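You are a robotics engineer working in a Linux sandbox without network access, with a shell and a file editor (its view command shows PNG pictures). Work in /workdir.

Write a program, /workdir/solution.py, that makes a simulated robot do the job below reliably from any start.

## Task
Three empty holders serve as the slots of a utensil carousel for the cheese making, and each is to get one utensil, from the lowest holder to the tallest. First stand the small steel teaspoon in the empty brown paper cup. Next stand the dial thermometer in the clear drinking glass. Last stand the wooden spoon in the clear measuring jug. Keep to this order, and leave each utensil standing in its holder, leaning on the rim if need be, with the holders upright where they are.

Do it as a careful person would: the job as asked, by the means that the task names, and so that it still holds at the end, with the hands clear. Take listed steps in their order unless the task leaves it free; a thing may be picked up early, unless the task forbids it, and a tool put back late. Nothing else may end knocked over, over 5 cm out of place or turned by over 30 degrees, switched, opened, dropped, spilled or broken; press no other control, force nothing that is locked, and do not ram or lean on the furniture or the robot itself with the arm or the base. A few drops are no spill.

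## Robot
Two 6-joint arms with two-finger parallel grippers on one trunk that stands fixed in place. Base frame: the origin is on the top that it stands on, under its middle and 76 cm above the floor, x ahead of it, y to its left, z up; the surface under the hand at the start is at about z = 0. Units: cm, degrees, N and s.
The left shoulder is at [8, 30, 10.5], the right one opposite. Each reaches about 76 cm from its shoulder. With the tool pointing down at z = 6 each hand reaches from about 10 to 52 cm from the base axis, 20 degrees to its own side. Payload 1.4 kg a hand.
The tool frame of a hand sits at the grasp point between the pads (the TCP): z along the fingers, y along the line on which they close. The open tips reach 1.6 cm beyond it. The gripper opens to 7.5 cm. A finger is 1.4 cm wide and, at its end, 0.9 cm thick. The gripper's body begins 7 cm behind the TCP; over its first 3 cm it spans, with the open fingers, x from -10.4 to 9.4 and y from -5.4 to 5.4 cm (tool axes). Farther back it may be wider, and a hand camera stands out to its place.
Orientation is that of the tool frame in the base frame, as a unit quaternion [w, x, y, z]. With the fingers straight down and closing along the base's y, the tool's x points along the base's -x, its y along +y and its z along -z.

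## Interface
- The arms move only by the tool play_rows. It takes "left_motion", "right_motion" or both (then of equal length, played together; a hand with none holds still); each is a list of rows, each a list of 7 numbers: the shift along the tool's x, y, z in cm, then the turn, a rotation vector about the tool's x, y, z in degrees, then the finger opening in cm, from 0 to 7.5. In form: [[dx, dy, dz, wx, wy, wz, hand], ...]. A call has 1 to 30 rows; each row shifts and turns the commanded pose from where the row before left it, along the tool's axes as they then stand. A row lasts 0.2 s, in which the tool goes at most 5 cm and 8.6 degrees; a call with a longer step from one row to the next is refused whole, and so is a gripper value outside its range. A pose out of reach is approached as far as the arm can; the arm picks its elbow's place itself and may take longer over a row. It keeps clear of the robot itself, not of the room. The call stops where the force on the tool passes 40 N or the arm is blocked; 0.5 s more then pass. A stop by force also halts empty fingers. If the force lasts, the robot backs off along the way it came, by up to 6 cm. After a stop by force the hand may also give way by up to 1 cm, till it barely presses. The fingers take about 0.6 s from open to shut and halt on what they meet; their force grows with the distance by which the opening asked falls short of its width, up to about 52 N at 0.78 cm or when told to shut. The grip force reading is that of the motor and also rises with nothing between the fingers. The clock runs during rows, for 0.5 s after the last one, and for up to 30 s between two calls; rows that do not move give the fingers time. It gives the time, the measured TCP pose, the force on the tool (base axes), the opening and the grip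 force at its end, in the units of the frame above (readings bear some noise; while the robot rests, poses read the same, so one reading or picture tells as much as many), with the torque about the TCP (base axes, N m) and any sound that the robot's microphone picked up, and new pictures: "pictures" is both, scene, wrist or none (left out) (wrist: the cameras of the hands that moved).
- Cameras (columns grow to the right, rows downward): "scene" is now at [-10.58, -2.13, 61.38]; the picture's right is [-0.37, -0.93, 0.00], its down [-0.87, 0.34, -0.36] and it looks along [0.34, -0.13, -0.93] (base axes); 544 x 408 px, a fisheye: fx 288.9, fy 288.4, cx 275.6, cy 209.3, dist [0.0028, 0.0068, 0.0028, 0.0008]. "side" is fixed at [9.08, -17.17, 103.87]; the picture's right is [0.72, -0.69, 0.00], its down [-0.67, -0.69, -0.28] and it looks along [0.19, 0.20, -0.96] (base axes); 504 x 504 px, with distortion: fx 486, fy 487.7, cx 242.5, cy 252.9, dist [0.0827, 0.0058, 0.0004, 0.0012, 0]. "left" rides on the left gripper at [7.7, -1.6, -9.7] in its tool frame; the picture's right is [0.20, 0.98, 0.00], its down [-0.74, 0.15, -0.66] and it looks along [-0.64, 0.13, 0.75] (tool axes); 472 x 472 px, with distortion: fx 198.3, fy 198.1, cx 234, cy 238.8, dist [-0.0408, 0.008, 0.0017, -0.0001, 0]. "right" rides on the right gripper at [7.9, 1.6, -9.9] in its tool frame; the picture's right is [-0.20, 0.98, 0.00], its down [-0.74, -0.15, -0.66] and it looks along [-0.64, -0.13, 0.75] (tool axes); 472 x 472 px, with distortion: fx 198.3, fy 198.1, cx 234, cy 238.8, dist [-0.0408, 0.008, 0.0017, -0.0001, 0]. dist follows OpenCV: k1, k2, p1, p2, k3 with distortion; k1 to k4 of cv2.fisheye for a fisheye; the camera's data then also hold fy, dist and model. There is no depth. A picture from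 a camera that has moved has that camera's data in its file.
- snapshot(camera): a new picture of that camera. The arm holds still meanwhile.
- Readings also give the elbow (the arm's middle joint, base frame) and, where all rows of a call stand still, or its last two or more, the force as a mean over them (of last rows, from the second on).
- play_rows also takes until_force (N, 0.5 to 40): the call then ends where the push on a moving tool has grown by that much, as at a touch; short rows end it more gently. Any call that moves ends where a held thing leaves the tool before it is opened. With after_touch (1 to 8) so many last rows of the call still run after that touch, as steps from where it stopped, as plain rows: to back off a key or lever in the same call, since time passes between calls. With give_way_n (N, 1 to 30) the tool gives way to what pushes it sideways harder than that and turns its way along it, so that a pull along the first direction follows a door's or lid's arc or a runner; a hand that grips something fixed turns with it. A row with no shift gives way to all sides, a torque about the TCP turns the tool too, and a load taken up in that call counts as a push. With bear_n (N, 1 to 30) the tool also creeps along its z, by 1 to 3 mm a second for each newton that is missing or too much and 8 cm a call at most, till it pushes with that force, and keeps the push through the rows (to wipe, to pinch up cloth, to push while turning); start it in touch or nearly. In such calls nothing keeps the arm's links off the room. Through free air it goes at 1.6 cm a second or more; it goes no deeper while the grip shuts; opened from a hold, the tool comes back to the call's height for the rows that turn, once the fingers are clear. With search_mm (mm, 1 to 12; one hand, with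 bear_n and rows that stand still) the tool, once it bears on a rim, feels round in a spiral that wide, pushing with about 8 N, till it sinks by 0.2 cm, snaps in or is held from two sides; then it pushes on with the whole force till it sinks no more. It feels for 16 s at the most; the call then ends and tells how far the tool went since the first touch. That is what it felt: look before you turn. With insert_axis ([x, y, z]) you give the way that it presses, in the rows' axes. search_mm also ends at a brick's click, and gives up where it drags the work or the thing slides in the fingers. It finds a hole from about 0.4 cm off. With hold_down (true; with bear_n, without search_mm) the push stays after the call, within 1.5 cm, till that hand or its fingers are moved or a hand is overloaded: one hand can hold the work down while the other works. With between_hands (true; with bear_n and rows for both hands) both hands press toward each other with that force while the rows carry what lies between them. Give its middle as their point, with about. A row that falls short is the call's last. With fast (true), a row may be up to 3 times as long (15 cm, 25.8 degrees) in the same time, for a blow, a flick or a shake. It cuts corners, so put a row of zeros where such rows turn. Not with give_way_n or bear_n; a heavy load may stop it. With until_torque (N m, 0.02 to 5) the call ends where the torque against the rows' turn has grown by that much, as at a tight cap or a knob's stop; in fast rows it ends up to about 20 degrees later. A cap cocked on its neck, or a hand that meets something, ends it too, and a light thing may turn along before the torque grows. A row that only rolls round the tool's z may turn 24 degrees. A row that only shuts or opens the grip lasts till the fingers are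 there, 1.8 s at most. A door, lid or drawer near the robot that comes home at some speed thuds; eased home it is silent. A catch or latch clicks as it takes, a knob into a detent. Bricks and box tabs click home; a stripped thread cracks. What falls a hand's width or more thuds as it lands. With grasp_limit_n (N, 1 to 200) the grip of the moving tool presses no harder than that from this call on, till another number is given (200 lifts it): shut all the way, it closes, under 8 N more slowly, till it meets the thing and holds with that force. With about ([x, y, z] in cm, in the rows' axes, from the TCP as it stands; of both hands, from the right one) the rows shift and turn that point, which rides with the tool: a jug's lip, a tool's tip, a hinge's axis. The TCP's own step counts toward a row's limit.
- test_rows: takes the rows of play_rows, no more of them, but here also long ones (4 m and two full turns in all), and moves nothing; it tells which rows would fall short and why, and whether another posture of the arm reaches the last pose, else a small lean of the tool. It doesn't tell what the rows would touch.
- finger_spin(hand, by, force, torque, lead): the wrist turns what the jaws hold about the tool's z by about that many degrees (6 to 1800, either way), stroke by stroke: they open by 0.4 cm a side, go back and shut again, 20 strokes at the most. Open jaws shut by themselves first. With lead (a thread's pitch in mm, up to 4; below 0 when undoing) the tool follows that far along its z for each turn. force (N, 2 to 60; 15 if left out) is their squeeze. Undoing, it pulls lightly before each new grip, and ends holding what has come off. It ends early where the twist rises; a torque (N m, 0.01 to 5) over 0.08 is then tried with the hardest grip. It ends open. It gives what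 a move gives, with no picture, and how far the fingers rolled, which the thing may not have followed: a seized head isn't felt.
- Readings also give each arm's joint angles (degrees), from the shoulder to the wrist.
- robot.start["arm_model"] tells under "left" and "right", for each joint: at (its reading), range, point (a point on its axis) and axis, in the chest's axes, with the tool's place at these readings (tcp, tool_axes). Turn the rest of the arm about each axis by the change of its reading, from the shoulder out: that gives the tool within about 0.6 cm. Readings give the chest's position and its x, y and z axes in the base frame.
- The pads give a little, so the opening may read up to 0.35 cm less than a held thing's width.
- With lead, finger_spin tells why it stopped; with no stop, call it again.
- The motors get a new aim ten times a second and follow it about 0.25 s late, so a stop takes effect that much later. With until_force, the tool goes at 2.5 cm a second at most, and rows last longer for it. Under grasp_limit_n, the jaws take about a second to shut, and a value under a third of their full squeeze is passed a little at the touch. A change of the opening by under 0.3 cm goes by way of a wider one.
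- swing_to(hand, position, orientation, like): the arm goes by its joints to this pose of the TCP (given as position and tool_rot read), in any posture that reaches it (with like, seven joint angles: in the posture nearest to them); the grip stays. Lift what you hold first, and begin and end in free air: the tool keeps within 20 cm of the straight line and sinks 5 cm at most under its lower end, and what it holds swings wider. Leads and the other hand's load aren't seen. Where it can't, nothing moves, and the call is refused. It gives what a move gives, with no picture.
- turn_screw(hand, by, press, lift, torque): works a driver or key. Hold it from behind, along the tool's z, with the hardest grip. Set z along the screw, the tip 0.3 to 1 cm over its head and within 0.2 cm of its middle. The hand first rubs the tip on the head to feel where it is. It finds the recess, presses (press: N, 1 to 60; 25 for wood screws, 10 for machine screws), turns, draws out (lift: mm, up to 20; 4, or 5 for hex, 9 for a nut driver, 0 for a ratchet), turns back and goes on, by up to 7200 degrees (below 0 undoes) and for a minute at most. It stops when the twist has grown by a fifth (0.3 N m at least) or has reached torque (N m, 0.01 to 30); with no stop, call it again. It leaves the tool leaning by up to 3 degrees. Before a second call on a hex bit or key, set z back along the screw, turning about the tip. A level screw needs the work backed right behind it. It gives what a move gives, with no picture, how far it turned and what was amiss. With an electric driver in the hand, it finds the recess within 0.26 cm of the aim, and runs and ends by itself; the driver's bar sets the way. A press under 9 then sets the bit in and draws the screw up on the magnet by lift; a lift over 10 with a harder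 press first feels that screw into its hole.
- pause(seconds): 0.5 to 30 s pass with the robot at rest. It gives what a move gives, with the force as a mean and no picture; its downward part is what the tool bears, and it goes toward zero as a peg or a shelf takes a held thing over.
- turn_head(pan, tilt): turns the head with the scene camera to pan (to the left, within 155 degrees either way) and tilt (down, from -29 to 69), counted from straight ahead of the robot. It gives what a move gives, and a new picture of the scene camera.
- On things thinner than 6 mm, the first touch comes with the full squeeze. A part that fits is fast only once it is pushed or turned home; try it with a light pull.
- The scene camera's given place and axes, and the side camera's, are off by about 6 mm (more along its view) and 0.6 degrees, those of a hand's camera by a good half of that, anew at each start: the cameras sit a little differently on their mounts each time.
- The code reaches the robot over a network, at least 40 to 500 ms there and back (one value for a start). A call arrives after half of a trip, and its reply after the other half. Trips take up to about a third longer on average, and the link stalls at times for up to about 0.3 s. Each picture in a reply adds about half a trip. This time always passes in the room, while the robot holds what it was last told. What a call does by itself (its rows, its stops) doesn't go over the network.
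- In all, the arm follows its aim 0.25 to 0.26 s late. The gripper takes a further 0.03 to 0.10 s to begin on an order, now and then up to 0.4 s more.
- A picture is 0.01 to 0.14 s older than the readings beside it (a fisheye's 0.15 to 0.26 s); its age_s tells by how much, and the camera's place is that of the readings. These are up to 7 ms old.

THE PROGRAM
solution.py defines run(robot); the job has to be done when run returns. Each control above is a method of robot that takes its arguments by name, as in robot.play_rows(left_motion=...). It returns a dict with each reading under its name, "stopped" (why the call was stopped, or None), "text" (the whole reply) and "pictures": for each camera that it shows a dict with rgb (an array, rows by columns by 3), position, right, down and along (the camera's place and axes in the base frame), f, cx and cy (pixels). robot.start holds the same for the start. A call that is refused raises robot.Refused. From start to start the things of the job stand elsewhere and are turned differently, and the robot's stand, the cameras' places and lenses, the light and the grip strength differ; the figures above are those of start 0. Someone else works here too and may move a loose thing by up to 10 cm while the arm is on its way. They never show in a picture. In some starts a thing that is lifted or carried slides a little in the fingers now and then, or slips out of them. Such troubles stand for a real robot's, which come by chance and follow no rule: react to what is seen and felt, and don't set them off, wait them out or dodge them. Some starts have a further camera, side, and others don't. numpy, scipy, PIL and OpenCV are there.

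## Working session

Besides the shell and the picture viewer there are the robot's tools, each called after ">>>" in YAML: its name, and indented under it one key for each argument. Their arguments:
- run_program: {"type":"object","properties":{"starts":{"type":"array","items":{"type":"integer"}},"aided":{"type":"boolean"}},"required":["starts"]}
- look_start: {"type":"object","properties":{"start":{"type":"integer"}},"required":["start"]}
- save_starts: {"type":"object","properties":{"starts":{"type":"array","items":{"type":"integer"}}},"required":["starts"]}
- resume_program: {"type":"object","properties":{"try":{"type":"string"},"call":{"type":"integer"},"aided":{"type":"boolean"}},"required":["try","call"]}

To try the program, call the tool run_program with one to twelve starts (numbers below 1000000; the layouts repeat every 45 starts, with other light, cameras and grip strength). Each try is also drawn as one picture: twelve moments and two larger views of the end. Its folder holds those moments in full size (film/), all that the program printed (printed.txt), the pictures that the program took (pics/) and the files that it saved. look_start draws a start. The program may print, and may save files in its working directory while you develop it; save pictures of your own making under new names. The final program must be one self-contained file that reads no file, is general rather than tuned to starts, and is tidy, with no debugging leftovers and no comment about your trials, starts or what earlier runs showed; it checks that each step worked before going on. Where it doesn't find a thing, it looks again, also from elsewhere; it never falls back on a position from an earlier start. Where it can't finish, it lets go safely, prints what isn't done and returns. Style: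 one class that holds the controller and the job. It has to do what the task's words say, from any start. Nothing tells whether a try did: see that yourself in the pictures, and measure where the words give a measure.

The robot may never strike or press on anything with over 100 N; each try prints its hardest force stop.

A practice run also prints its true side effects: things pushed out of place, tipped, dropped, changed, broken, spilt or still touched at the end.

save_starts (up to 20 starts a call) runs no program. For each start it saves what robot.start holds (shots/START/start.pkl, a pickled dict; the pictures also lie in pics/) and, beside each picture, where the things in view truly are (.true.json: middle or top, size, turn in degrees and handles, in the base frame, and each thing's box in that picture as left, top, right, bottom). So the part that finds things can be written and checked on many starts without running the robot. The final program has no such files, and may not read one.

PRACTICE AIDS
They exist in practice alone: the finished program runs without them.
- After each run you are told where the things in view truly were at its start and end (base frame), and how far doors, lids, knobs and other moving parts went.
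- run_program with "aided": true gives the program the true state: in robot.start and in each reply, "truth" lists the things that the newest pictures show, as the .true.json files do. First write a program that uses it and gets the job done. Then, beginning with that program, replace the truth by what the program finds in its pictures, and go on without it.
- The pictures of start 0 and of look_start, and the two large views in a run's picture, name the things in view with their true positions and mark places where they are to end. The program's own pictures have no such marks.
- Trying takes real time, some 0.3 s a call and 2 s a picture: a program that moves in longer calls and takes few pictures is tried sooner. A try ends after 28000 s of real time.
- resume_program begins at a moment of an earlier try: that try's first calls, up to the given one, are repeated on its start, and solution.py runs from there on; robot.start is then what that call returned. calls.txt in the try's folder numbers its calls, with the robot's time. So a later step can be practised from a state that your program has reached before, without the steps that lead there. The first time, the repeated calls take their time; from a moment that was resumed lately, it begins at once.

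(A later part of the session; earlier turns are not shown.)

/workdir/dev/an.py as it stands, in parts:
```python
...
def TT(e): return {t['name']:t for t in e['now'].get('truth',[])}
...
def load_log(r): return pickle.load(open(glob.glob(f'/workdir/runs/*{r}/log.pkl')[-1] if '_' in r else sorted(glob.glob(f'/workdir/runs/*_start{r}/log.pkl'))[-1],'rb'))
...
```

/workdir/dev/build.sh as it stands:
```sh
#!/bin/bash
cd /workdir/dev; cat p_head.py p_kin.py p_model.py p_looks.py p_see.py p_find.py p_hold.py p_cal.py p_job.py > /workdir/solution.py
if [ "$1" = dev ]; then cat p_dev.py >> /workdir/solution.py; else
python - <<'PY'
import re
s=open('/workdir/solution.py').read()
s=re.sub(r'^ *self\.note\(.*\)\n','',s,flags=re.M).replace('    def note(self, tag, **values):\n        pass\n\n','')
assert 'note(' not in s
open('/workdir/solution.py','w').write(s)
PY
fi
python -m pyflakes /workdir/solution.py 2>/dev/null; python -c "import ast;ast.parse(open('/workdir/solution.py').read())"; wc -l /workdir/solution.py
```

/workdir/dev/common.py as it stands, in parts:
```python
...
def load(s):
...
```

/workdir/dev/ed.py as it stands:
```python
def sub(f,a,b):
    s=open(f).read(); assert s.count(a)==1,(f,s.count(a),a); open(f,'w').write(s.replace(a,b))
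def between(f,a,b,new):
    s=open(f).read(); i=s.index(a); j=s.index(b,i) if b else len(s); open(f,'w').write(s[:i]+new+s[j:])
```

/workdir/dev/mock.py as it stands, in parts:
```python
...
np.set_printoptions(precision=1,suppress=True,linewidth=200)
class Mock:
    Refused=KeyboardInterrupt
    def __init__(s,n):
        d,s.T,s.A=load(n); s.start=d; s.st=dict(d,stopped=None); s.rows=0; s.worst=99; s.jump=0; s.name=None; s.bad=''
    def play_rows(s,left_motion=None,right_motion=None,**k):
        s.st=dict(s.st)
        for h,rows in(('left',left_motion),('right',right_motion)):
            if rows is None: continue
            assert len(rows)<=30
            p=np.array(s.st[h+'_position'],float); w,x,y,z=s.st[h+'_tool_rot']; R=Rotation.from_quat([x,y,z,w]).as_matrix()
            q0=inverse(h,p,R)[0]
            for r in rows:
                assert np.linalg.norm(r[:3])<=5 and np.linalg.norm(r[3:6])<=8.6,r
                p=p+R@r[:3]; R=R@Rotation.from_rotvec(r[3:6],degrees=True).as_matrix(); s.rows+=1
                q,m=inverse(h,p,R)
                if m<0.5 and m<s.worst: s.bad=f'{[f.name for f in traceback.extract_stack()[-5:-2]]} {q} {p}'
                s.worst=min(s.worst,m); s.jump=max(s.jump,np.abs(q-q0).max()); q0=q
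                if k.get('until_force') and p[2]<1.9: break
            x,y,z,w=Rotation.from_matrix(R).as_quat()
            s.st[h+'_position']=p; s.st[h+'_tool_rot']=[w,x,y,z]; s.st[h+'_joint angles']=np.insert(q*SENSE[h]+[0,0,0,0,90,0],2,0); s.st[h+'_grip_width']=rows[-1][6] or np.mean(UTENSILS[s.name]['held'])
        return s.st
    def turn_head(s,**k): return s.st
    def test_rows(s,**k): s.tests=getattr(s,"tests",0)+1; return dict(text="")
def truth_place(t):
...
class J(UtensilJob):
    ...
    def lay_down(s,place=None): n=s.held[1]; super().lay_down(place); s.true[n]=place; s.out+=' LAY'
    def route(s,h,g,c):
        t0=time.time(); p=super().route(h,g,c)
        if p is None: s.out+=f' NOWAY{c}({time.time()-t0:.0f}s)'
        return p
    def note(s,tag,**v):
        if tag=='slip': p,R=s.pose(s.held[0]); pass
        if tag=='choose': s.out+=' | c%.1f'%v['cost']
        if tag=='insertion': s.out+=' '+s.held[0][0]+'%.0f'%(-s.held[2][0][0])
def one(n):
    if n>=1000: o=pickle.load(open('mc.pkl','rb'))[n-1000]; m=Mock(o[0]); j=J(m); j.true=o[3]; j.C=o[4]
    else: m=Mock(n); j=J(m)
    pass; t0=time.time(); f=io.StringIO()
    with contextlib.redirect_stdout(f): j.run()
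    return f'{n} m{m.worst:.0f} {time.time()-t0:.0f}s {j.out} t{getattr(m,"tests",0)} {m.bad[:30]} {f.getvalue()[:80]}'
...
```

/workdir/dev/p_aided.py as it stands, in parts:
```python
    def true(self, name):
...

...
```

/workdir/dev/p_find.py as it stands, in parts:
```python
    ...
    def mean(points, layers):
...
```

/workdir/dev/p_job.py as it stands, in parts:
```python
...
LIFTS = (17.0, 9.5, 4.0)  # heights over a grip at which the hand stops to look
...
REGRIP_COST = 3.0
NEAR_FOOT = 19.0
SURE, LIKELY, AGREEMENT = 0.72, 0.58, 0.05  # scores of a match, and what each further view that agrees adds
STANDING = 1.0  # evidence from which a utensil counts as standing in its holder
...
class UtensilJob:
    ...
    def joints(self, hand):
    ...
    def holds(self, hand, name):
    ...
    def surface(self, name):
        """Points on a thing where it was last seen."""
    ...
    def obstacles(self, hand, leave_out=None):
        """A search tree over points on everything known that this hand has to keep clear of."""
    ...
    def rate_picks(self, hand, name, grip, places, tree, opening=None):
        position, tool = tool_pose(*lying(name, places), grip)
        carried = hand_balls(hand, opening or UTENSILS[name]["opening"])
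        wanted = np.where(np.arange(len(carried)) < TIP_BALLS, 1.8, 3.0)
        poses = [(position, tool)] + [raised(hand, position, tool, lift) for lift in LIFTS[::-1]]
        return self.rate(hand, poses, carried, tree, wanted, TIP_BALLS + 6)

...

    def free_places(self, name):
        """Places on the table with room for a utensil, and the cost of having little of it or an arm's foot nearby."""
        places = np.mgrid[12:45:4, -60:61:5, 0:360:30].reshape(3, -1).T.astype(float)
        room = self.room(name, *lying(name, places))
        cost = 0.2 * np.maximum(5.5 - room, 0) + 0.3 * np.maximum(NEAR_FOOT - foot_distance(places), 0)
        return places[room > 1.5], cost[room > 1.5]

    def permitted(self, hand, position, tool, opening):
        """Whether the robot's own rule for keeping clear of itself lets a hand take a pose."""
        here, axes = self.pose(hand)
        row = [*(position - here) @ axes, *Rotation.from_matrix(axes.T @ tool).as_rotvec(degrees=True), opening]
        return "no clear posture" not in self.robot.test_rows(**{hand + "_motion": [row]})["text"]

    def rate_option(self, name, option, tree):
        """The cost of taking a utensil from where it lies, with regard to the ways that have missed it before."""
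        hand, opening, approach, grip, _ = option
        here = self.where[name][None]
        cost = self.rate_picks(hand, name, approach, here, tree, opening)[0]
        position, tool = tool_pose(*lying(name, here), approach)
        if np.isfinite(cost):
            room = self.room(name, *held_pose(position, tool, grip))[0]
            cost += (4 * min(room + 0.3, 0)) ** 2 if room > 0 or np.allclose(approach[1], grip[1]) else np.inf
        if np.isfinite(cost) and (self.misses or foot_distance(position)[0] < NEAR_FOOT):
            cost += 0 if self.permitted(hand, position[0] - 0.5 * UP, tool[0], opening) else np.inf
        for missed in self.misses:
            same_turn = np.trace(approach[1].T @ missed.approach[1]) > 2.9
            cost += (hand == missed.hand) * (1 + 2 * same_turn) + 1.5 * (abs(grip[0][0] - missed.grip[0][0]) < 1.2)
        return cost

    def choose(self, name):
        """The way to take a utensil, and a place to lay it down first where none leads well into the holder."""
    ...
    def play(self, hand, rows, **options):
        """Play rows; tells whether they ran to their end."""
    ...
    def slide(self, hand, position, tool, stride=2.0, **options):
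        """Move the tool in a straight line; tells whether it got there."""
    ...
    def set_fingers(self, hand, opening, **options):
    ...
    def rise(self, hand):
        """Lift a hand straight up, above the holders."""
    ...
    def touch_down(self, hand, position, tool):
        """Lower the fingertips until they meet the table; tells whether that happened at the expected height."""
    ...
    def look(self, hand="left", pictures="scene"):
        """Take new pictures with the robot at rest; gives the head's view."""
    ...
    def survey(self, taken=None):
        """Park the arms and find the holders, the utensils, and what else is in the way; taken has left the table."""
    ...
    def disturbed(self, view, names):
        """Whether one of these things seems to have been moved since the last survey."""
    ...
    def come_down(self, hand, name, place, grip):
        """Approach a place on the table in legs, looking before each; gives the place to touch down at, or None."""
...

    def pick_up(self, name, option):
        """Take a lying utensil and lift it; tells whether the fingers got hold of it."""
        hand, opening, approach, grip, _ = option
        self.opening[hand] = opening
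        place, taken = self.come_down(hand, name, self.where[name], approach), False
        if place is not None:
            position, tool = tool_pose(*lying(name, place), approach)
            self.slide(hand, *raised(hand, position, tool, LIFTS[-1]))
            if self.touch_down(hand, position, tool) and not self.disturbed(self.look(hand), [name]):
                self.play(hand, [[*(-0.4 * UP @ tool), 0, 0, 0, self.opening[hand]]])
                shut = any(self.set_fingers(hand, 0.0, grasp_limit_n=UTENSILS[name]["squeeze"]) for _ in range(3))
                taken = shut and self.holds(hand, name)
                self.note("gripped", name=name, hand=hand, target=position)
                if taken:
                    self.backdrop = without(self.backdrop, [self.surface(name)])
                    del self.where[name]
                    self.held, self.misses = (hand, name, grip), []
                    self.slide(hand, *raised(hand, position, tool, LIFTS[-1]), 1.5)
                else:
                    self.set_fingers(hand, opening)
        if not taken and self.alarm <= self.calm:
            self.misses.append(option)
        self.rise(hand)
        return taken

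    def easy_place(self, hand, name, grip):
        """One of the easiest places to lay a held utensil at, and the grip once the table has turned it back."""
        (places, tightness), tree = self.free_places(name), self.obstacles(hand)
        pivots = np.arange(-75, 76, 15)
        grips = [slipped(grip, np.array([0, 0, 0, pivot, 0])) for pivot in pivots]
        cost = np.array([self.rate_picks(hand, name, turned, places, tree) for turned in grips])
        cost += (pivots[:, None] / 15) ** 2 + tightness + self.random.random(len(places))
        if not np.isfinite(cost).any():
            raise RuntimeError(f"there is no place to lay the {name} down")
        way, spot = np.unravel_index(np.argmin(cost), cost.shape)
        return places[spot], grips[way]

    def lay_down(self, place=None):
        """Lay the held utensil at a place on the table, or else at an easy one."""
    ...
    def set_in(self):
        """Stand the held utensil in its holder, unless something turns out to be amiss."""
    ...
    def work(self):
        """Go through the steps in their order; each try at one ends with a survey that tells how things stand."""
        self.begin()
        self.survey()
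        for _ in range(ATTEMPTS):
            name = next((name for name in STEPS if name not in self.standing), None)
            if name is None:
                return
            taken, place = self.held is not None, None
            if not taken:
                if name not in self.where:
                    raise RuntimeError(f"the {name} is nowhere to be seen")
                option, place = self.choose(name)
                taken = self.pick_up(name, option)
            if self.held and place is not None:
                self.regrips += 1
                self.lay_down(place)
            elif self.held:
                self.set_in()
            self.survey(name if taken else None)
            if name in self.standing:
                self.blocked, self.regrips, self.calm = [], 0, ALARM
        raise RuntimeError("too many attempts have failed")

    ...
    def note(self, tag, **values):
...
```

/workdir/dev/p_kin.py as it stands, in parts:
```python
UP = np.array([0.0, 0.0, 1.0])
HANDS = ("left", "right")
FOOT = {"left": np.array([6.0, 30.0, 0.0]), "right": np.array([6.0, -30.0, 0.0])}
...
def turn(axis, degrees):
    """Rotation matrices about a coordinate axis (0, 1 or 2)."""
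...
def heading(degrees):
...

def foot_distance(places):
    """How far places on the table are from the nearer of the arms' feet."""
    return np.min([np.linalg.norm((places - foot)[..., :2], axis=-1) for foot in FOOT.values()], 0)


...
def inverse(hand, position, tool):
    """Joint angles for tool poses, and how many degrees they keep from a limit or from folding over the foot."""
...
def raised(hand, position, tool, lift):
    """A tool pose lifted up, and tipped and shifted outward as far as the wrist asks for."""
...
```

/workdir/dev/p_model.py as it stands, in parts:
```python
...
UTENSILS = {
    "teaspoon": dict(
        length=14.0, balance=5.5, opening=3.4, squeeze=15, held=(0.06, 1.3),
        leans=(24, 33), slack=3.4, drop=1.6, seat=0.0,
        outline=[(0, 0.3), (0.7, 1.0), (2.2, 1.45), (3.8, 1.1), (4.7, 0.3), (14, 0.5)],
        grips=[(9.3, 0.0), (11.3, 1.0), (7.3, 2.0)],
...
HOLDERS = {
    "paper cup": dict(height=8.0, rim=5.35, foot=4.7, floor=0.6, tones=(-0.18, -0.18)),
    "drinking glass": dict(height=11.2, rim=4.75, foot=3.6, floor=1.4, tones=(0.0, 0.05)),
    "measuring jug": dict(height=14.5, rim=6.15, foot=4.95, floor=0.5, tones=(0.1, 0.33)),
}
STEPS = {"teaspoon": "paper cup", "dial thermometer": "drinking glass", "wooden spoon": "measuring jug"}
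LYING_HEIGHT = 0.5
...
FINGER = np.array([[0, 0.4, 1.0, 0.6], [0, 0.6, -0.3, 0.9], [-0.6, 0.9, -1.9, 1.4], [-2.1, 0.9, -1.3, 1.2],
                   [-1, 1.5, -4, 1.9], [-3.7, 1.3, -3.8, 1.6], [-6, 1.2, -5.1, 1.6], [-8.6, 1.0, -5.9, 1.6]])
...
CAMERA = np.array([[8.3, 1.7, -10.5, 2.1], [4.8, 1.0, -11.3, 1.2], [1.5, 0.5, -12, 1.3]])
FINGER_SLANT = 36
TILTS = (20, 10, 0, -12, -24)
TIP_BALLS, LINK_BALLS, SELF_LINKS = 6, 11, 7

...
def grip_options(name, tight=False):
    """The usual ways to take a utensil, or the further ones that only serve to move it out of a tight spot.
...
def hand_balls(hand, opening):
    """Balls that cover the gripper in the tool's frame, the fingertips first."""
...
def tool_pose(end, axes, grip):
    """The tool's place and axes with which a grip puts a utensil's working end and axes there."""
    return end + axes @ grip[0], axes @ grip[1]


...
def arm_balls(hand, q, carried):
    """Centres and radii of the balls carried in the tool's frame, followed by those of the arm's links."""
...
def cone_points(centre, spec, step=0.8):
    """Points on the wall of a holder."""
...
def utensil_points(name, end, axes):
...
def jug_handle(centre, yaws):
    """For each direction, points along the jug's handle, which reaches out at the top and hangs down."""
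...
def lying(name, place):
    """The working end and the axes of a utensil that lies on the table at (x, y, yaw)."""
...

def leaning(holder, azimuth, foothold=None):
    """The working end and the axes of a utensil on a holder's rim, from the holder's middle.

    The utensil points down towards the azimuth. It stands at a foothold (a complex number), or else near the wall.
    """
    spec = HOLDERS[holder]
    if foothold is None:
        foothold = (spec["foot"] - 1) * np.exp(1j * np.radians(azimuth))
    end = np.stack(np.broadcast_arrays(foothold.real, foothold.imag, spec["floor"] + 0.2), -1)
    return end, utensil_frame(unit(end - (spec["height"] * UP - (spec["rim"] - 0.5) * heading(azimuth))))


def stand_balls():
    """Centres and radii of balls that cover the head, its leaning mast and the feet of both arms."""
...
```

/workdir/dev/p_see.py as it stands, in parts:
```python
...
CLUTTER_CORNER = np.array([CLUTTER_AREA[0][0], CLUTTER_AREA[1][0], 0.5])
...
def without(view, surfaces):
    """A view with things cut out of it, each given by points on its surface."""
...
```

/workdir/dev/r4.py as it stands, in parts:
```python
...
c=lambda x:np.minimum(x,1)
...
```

View /tmp/q12.png

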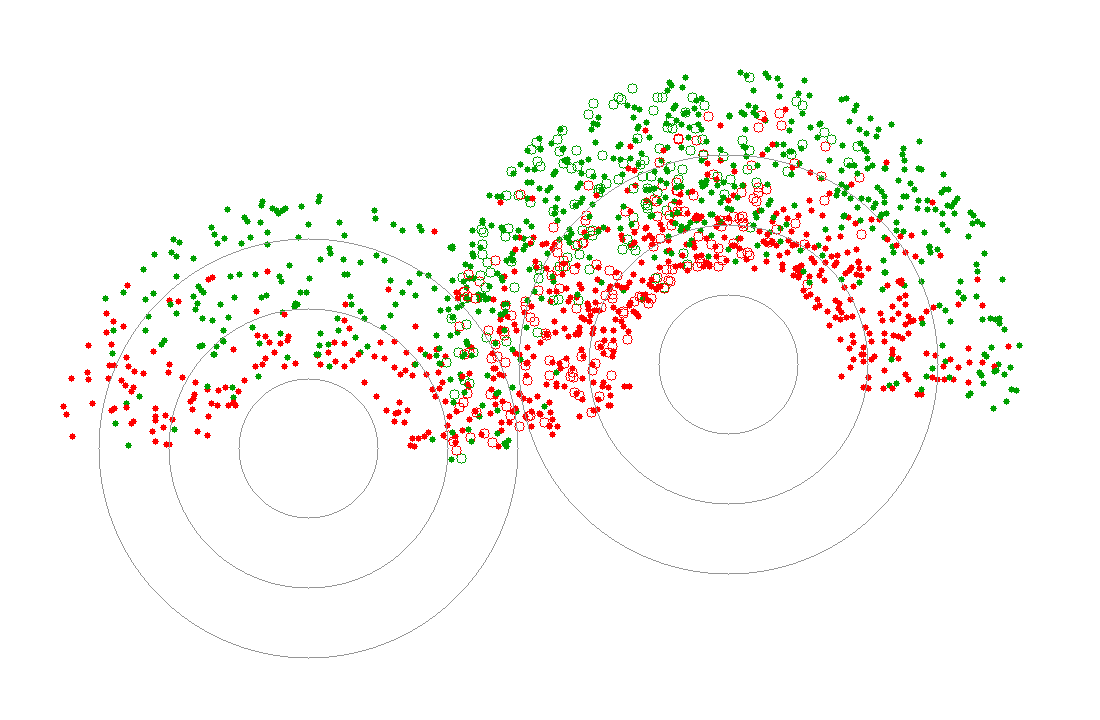

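```bash
cd /workdir/dev; cat > q13.py <<'EOF'
from an import *
from scipy.optimize import minimize
np.set_printoptions(precision=1,suppress=True,linewidth=200)
out,park=pickle.load(open('/workdir/runs/038_start0/probe.pkl','rb'))
ok=np.array(['no clear' not in o[4] for o in out])
sc,sr=stand_balls(); n_m=3+len(range(9,55,3))
grp=np.zeros(len(sr),int); grp[:2]=0; grp[2:n_m]=1
for i in range(n_m,len(sr)): grp[i]=2 if sr[i]==4.8 else 3 if sr[i]==5.5 else 4
hg=np.r_[[0]*4,[1]*2,[2]*2,[3]*2,[4]*6,[5]*7,[6]*3,[7]*3]
F=[]
for h,p,t,o,_ in out:
    q=inverse(h,p,t)[0]; c,r=arm_balls(h,q,hand_balls(h,o)); c,r=c[:len(hg)],r[:len(hg)]
    g=np.linalg.norm(c[:,None]-sc,axis=-1)-r[:,None]-sr
    F.append([[g[hg==a][:,grp==b].min() for b in range(5)] for a in range(8)])
F=np.array(F); m=F.min((1,2))
print([(lo,int((~ok&(m>=lo)&(m<lo+.5)).sum()),int(((m>=lo)&(m<lo+.5)).sum())) for lo in np.arange(0,9,.5).tolist()])
def gap(x): return (F-x[:8,None]-x[8:]).reshape(len(F),-1)
def loss(x):
    g=-0.2*np.log(np.exp(-gap(x)/0.2).sum(1)); return np.logaddexp(0,np.where(ok,-g,g)/0.4).mean()+1e-3*np.var(x[:8])+1e-3*(x[8:]**2).mean()
r=minimize(loss,np.r_[np.full(8,3.),np.zeros(5)]); print(r.fun,r.x,((gap(r.x).min(1)>0)==ok).mean())
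EOF
python q13.py
```

```text
[(0.0, 150, 175), (0.5, 103, 144), (1.0, 73, 117), (1.5, 55, 118), (2.0, 37, 93), (2.5, 26, 93), (3.0, 16, 64), (3.5, 13, 76), (4.0, 4, 38), (4.5, 3, 58), (5.0, 1, 48), (5.5, 0, 45), (6.0, 0, 19), (6.5, 0, 31), (7.0, 0, 16), (7.5, 0, 18), (8.0, 0, 24), (8.5, 0, 17)]
0.2847734183580928 [-0.9 -0.2  1.5  1.3  1.8  2.   0.4  0.4  0.2 -1.5 -0.5 -0.2  1.9] 0.8873333333333333
```

```bash
cd /workdir/dev; cat > q14.py <<'EOF'
from an import *
L=load_log(sys.argv[1]); lo,hi=map(float,sys.argv[2:4])
for i,e in enumerate(L):
    n=e['now']
    if lo<=n['clock']<=hi and e['tag'] in('slide','fingers','gripped','release','inside'):
        h=min(HANDS,key=lambda h:n[h+'_position'][2])
        print(i,'%.0f'%n['clock'],e['tag'],h[0],n[h+'_position'],joints(n,h).round(),n[h+'_contact_force'],n[h+'_grip_width'],e.get('miss'),(n['stopped'] or '')[:60],[(k,n[k]) for k in n if 'reach' in k])
    if lo<=n['clock']<=hi and e['tag']=='look': print('   ',i,e['caller'],{k[:4]:(t['centre'],t.get('yaw')) for k,t in TT(e).items() if k in STEPS or k in HOLDERS})
EOF
python q14.py 161 120 146 | cut -c1-330; echo; python an.py 157 60 200 | cut -c1-200;  python q14.py 157 140 160 | cut -c1-330
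```

```text
    49 come_down {'teas': ([22.6, 4.5, 0.7], -85.0), 'pape': ([32.0, 12.0, 4.0], -90.0), 'dial': ([33.5, 29.6, 0.6], -90.0), 'drin': ([46.2, 25.2, 5.6], -82.0), 'wood': ([11.4, 47.2, 0.8], 37.0), 'meas': ([37.0, 51.8, 7.3], 90.0)}
51 125 slide l [22.46, 6.63, 11.14] [-61.  15.  92.  77.  -4.  25.] [-2.2, 2.9, -1.3] 3.39 [ 0.1 -0.  -0.1]  []
    52 come_down {'teas': ([22.6, 4.5, 0.7], -85.0), 'pape': ([32.0, 12.0, 4.0], -90.0), 'dial': ([33.5, 29.6, 0.6], -90.0), 'drin': ([46.2, 25.2, 5.6], -82.0), 'wood': ([11.4, 47.2, 0.8], 37.0), 'meas': ([37.0, 51.8, 7.3], 90.0)}
55 129 slide l [24.01, 6.53, 5.7] [-59.  23.  95.  71.  -5.  29.] [-1.8, 2.0, 0.7] 3.39 [-0.1 -0.2  0. ]  []
    56 come_down {'teas': ([22.6, 4.5, 0.7], -85.0), 'pape': ([32.0, 12.0, 4.0], -90.0), 'dial': ([33.5, 29.6, 0.6], -90.0), 'drin': ([46.2, 25.2, 5.6], -82.0), 'wood': ([11.4, 47.2, 0.8], 37.0), 'meas': ([37.0, 51.8, 7.3], 90.0)}
59 133 slide l [23.82, 6.74, 5.54] [-60.  23.  96.  70.  -5.  29.] [-0.6, 2.4, -0.6] 3.39 [-0.   0.1 -0.2]  []
60 134 slide l [24.19, 6.59, 3.48] [-60.  23. 100.  64.  -6.  28.] [-0.9, 2.4, 14.3] 3.36 [ 0.4 -0.1  0.8]  []
61 136 slide l [24.34, 6.57, 3.39] [-60.  23. 100.  64.  -7.  28.] [-2.2, 2.8, 11.1] 3.31 [ 0.5 -0.1  3.2] stopped in row 4 (left hand): the force on the tool changed  []
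62 137 slide l [24.4, 6.55, 3.6] [-60.  23. 100.  64.  -7.  28.] [-2.9, 3.2, 8.4] 3.36 [ 0.6 -0.1  3.4] stopped in row 4 (left hand): the force on the tool changed  []
63 140 slide l [24.6, 6.44, 18.05] [-59.   5.  87.  77.  -6.  29.] [0.2, 0.6, -2.5] 3.36 [ 0.2 -0.1 -0.4]  []
    64 clear_view {'teas': ([22.6, 4.5, 0.7], -85.0), 'pape': ([32.0, 12.0, 4.0], -90.0), 'dial': ([33.5, 29.6, 0.6], -90.0), 'drin': ([46.2, 25.2, 5.6], -82.0), 'wood': ([11.4, 47.2, 0.8], 37.0), 'meas': ([37.0, 51.8, 7.3], 90.0)}

 GRIP l teas w0.61 d[-0.1 -0.4  0.6] s0.6/1 s0.1/0 i0.1
43 73 clear_ pap 1.08(0.0) dri 1.29(0.2) mea 1.02(0.2) STAND -0.0 az-24/127.0 z[-0.3, 1.8] woo 1.02(0.6) dia 1.11(0.1) tea 0.76(0.2) | c6.9 (3.3 0.1 14.4)
52 106 come_d sh0.03,0.03,0.05,0.00 s0.2/0
55 110 come_d sh1.80,0.21,0.04,0.02 s0.4/0
58 120 clear_ pap 1.11(0.0) dri 1.29(0.2) mea 1.02(0.2) woo 1.01(0.6) dia 1.09(0.1) tea 0.74(0.2) | c10.6 (7.0 0.1 15.3)
66 139 come_d sh0.08,0.02,0.03,-0.01 s0.3/0
69 144 come_d sh0.35,0.04,0.02,0.00 lu 0.67 a0.9 l-0.5 y2 s0.4/1
73 149 come_d sh0.30,0.07,0.04,0.05 lu 0.67 a0.8 l0.1 y0 s0.3/1 s!2.3/2 s0.3/1
79 162 clear_ pap 1.11(0.0) dri 1.29(0.2) mea 1.02(0.2) woo 1.00(0.5) dia 1.10(0.0) tea 0.74(0.2) | c14.2 (10.8 0.1 16.3)
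87 190 come_d sh0.03,0.06,0.02,0.01 s0.1/0
90 195 come_d sh0.24,0.03,0.03,0.06 lu 0.33 a0.5 l0.4 y2 s0.1/1
94 200 come_d sh0.31,0.04,0.01,0.04 lu 0.41 a0.2 l0.4 y-4
68 143 slide r [22.93, -24.29, 11.38] [-12. -16. 127.  77. -19.  68.] [0.2, -0.7, 0.8] 3.81 [-0.2  0.2  0.1]  []
    69 come_down {'teas': ([23.9, -24.9, 0.7], 127.0), 'pape': ([29.0, -17.8, 4.0], -90.0), 'dial': ([33.5, -0.4, 0.6], -90.0), 'drin': ([46.4, -6.5, 5.6], 40.0), 'wood': ([20.2, 21.4, 0.8], 96.0), 'meas': ([46.2, 12.4, 7.3], 104.0)}
72 148 slide r [23.82, -24.24, 5.97] [-12. -11. 136.  62. -19.  68.] [-1.7, -1.4, 14.0] 3.79 [ 0.3 -0.1  0.2]  []
    73 come_down {'teas': ([23.9, -24.9, 0.7], 127.0), 'pape': ([29.0, -17.8, 4.0], -90.0), 'dial': ([33.5, -0.4, 0.6], -90.0), 'drin': ([46.4, -6.5, 5.6], 40.0), 'wood': ([20.2, 21.4, 0.8], 96.0), 'meas': ([46.2, 12.4, 7.3], 104.0)}
76 152 slide r [23.76, -24.25, 5.74] [-12. -11. 136.  62. -19.  67.] [-0.1, -2.3, 14.9] 3.79 [ 0.3 -0.  -0. ]  []
77 154 slide r [23.96, -24.31, 5.03] [-12. -11. 137.  59. -19.  67.] [-3.4, -0.8, 18.0] 3.78 [ 0.5 -0.1  2.3] stopped in row 4 (right hand): the force on the tool passed  []
78 156 slide r [23.85, -24.31, 18.2] [-11. -31. 119.  78. -18.  67.] [0.2, 0.3, -1.9] 3.82 [-0.1  0.  -0.3]  []
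```

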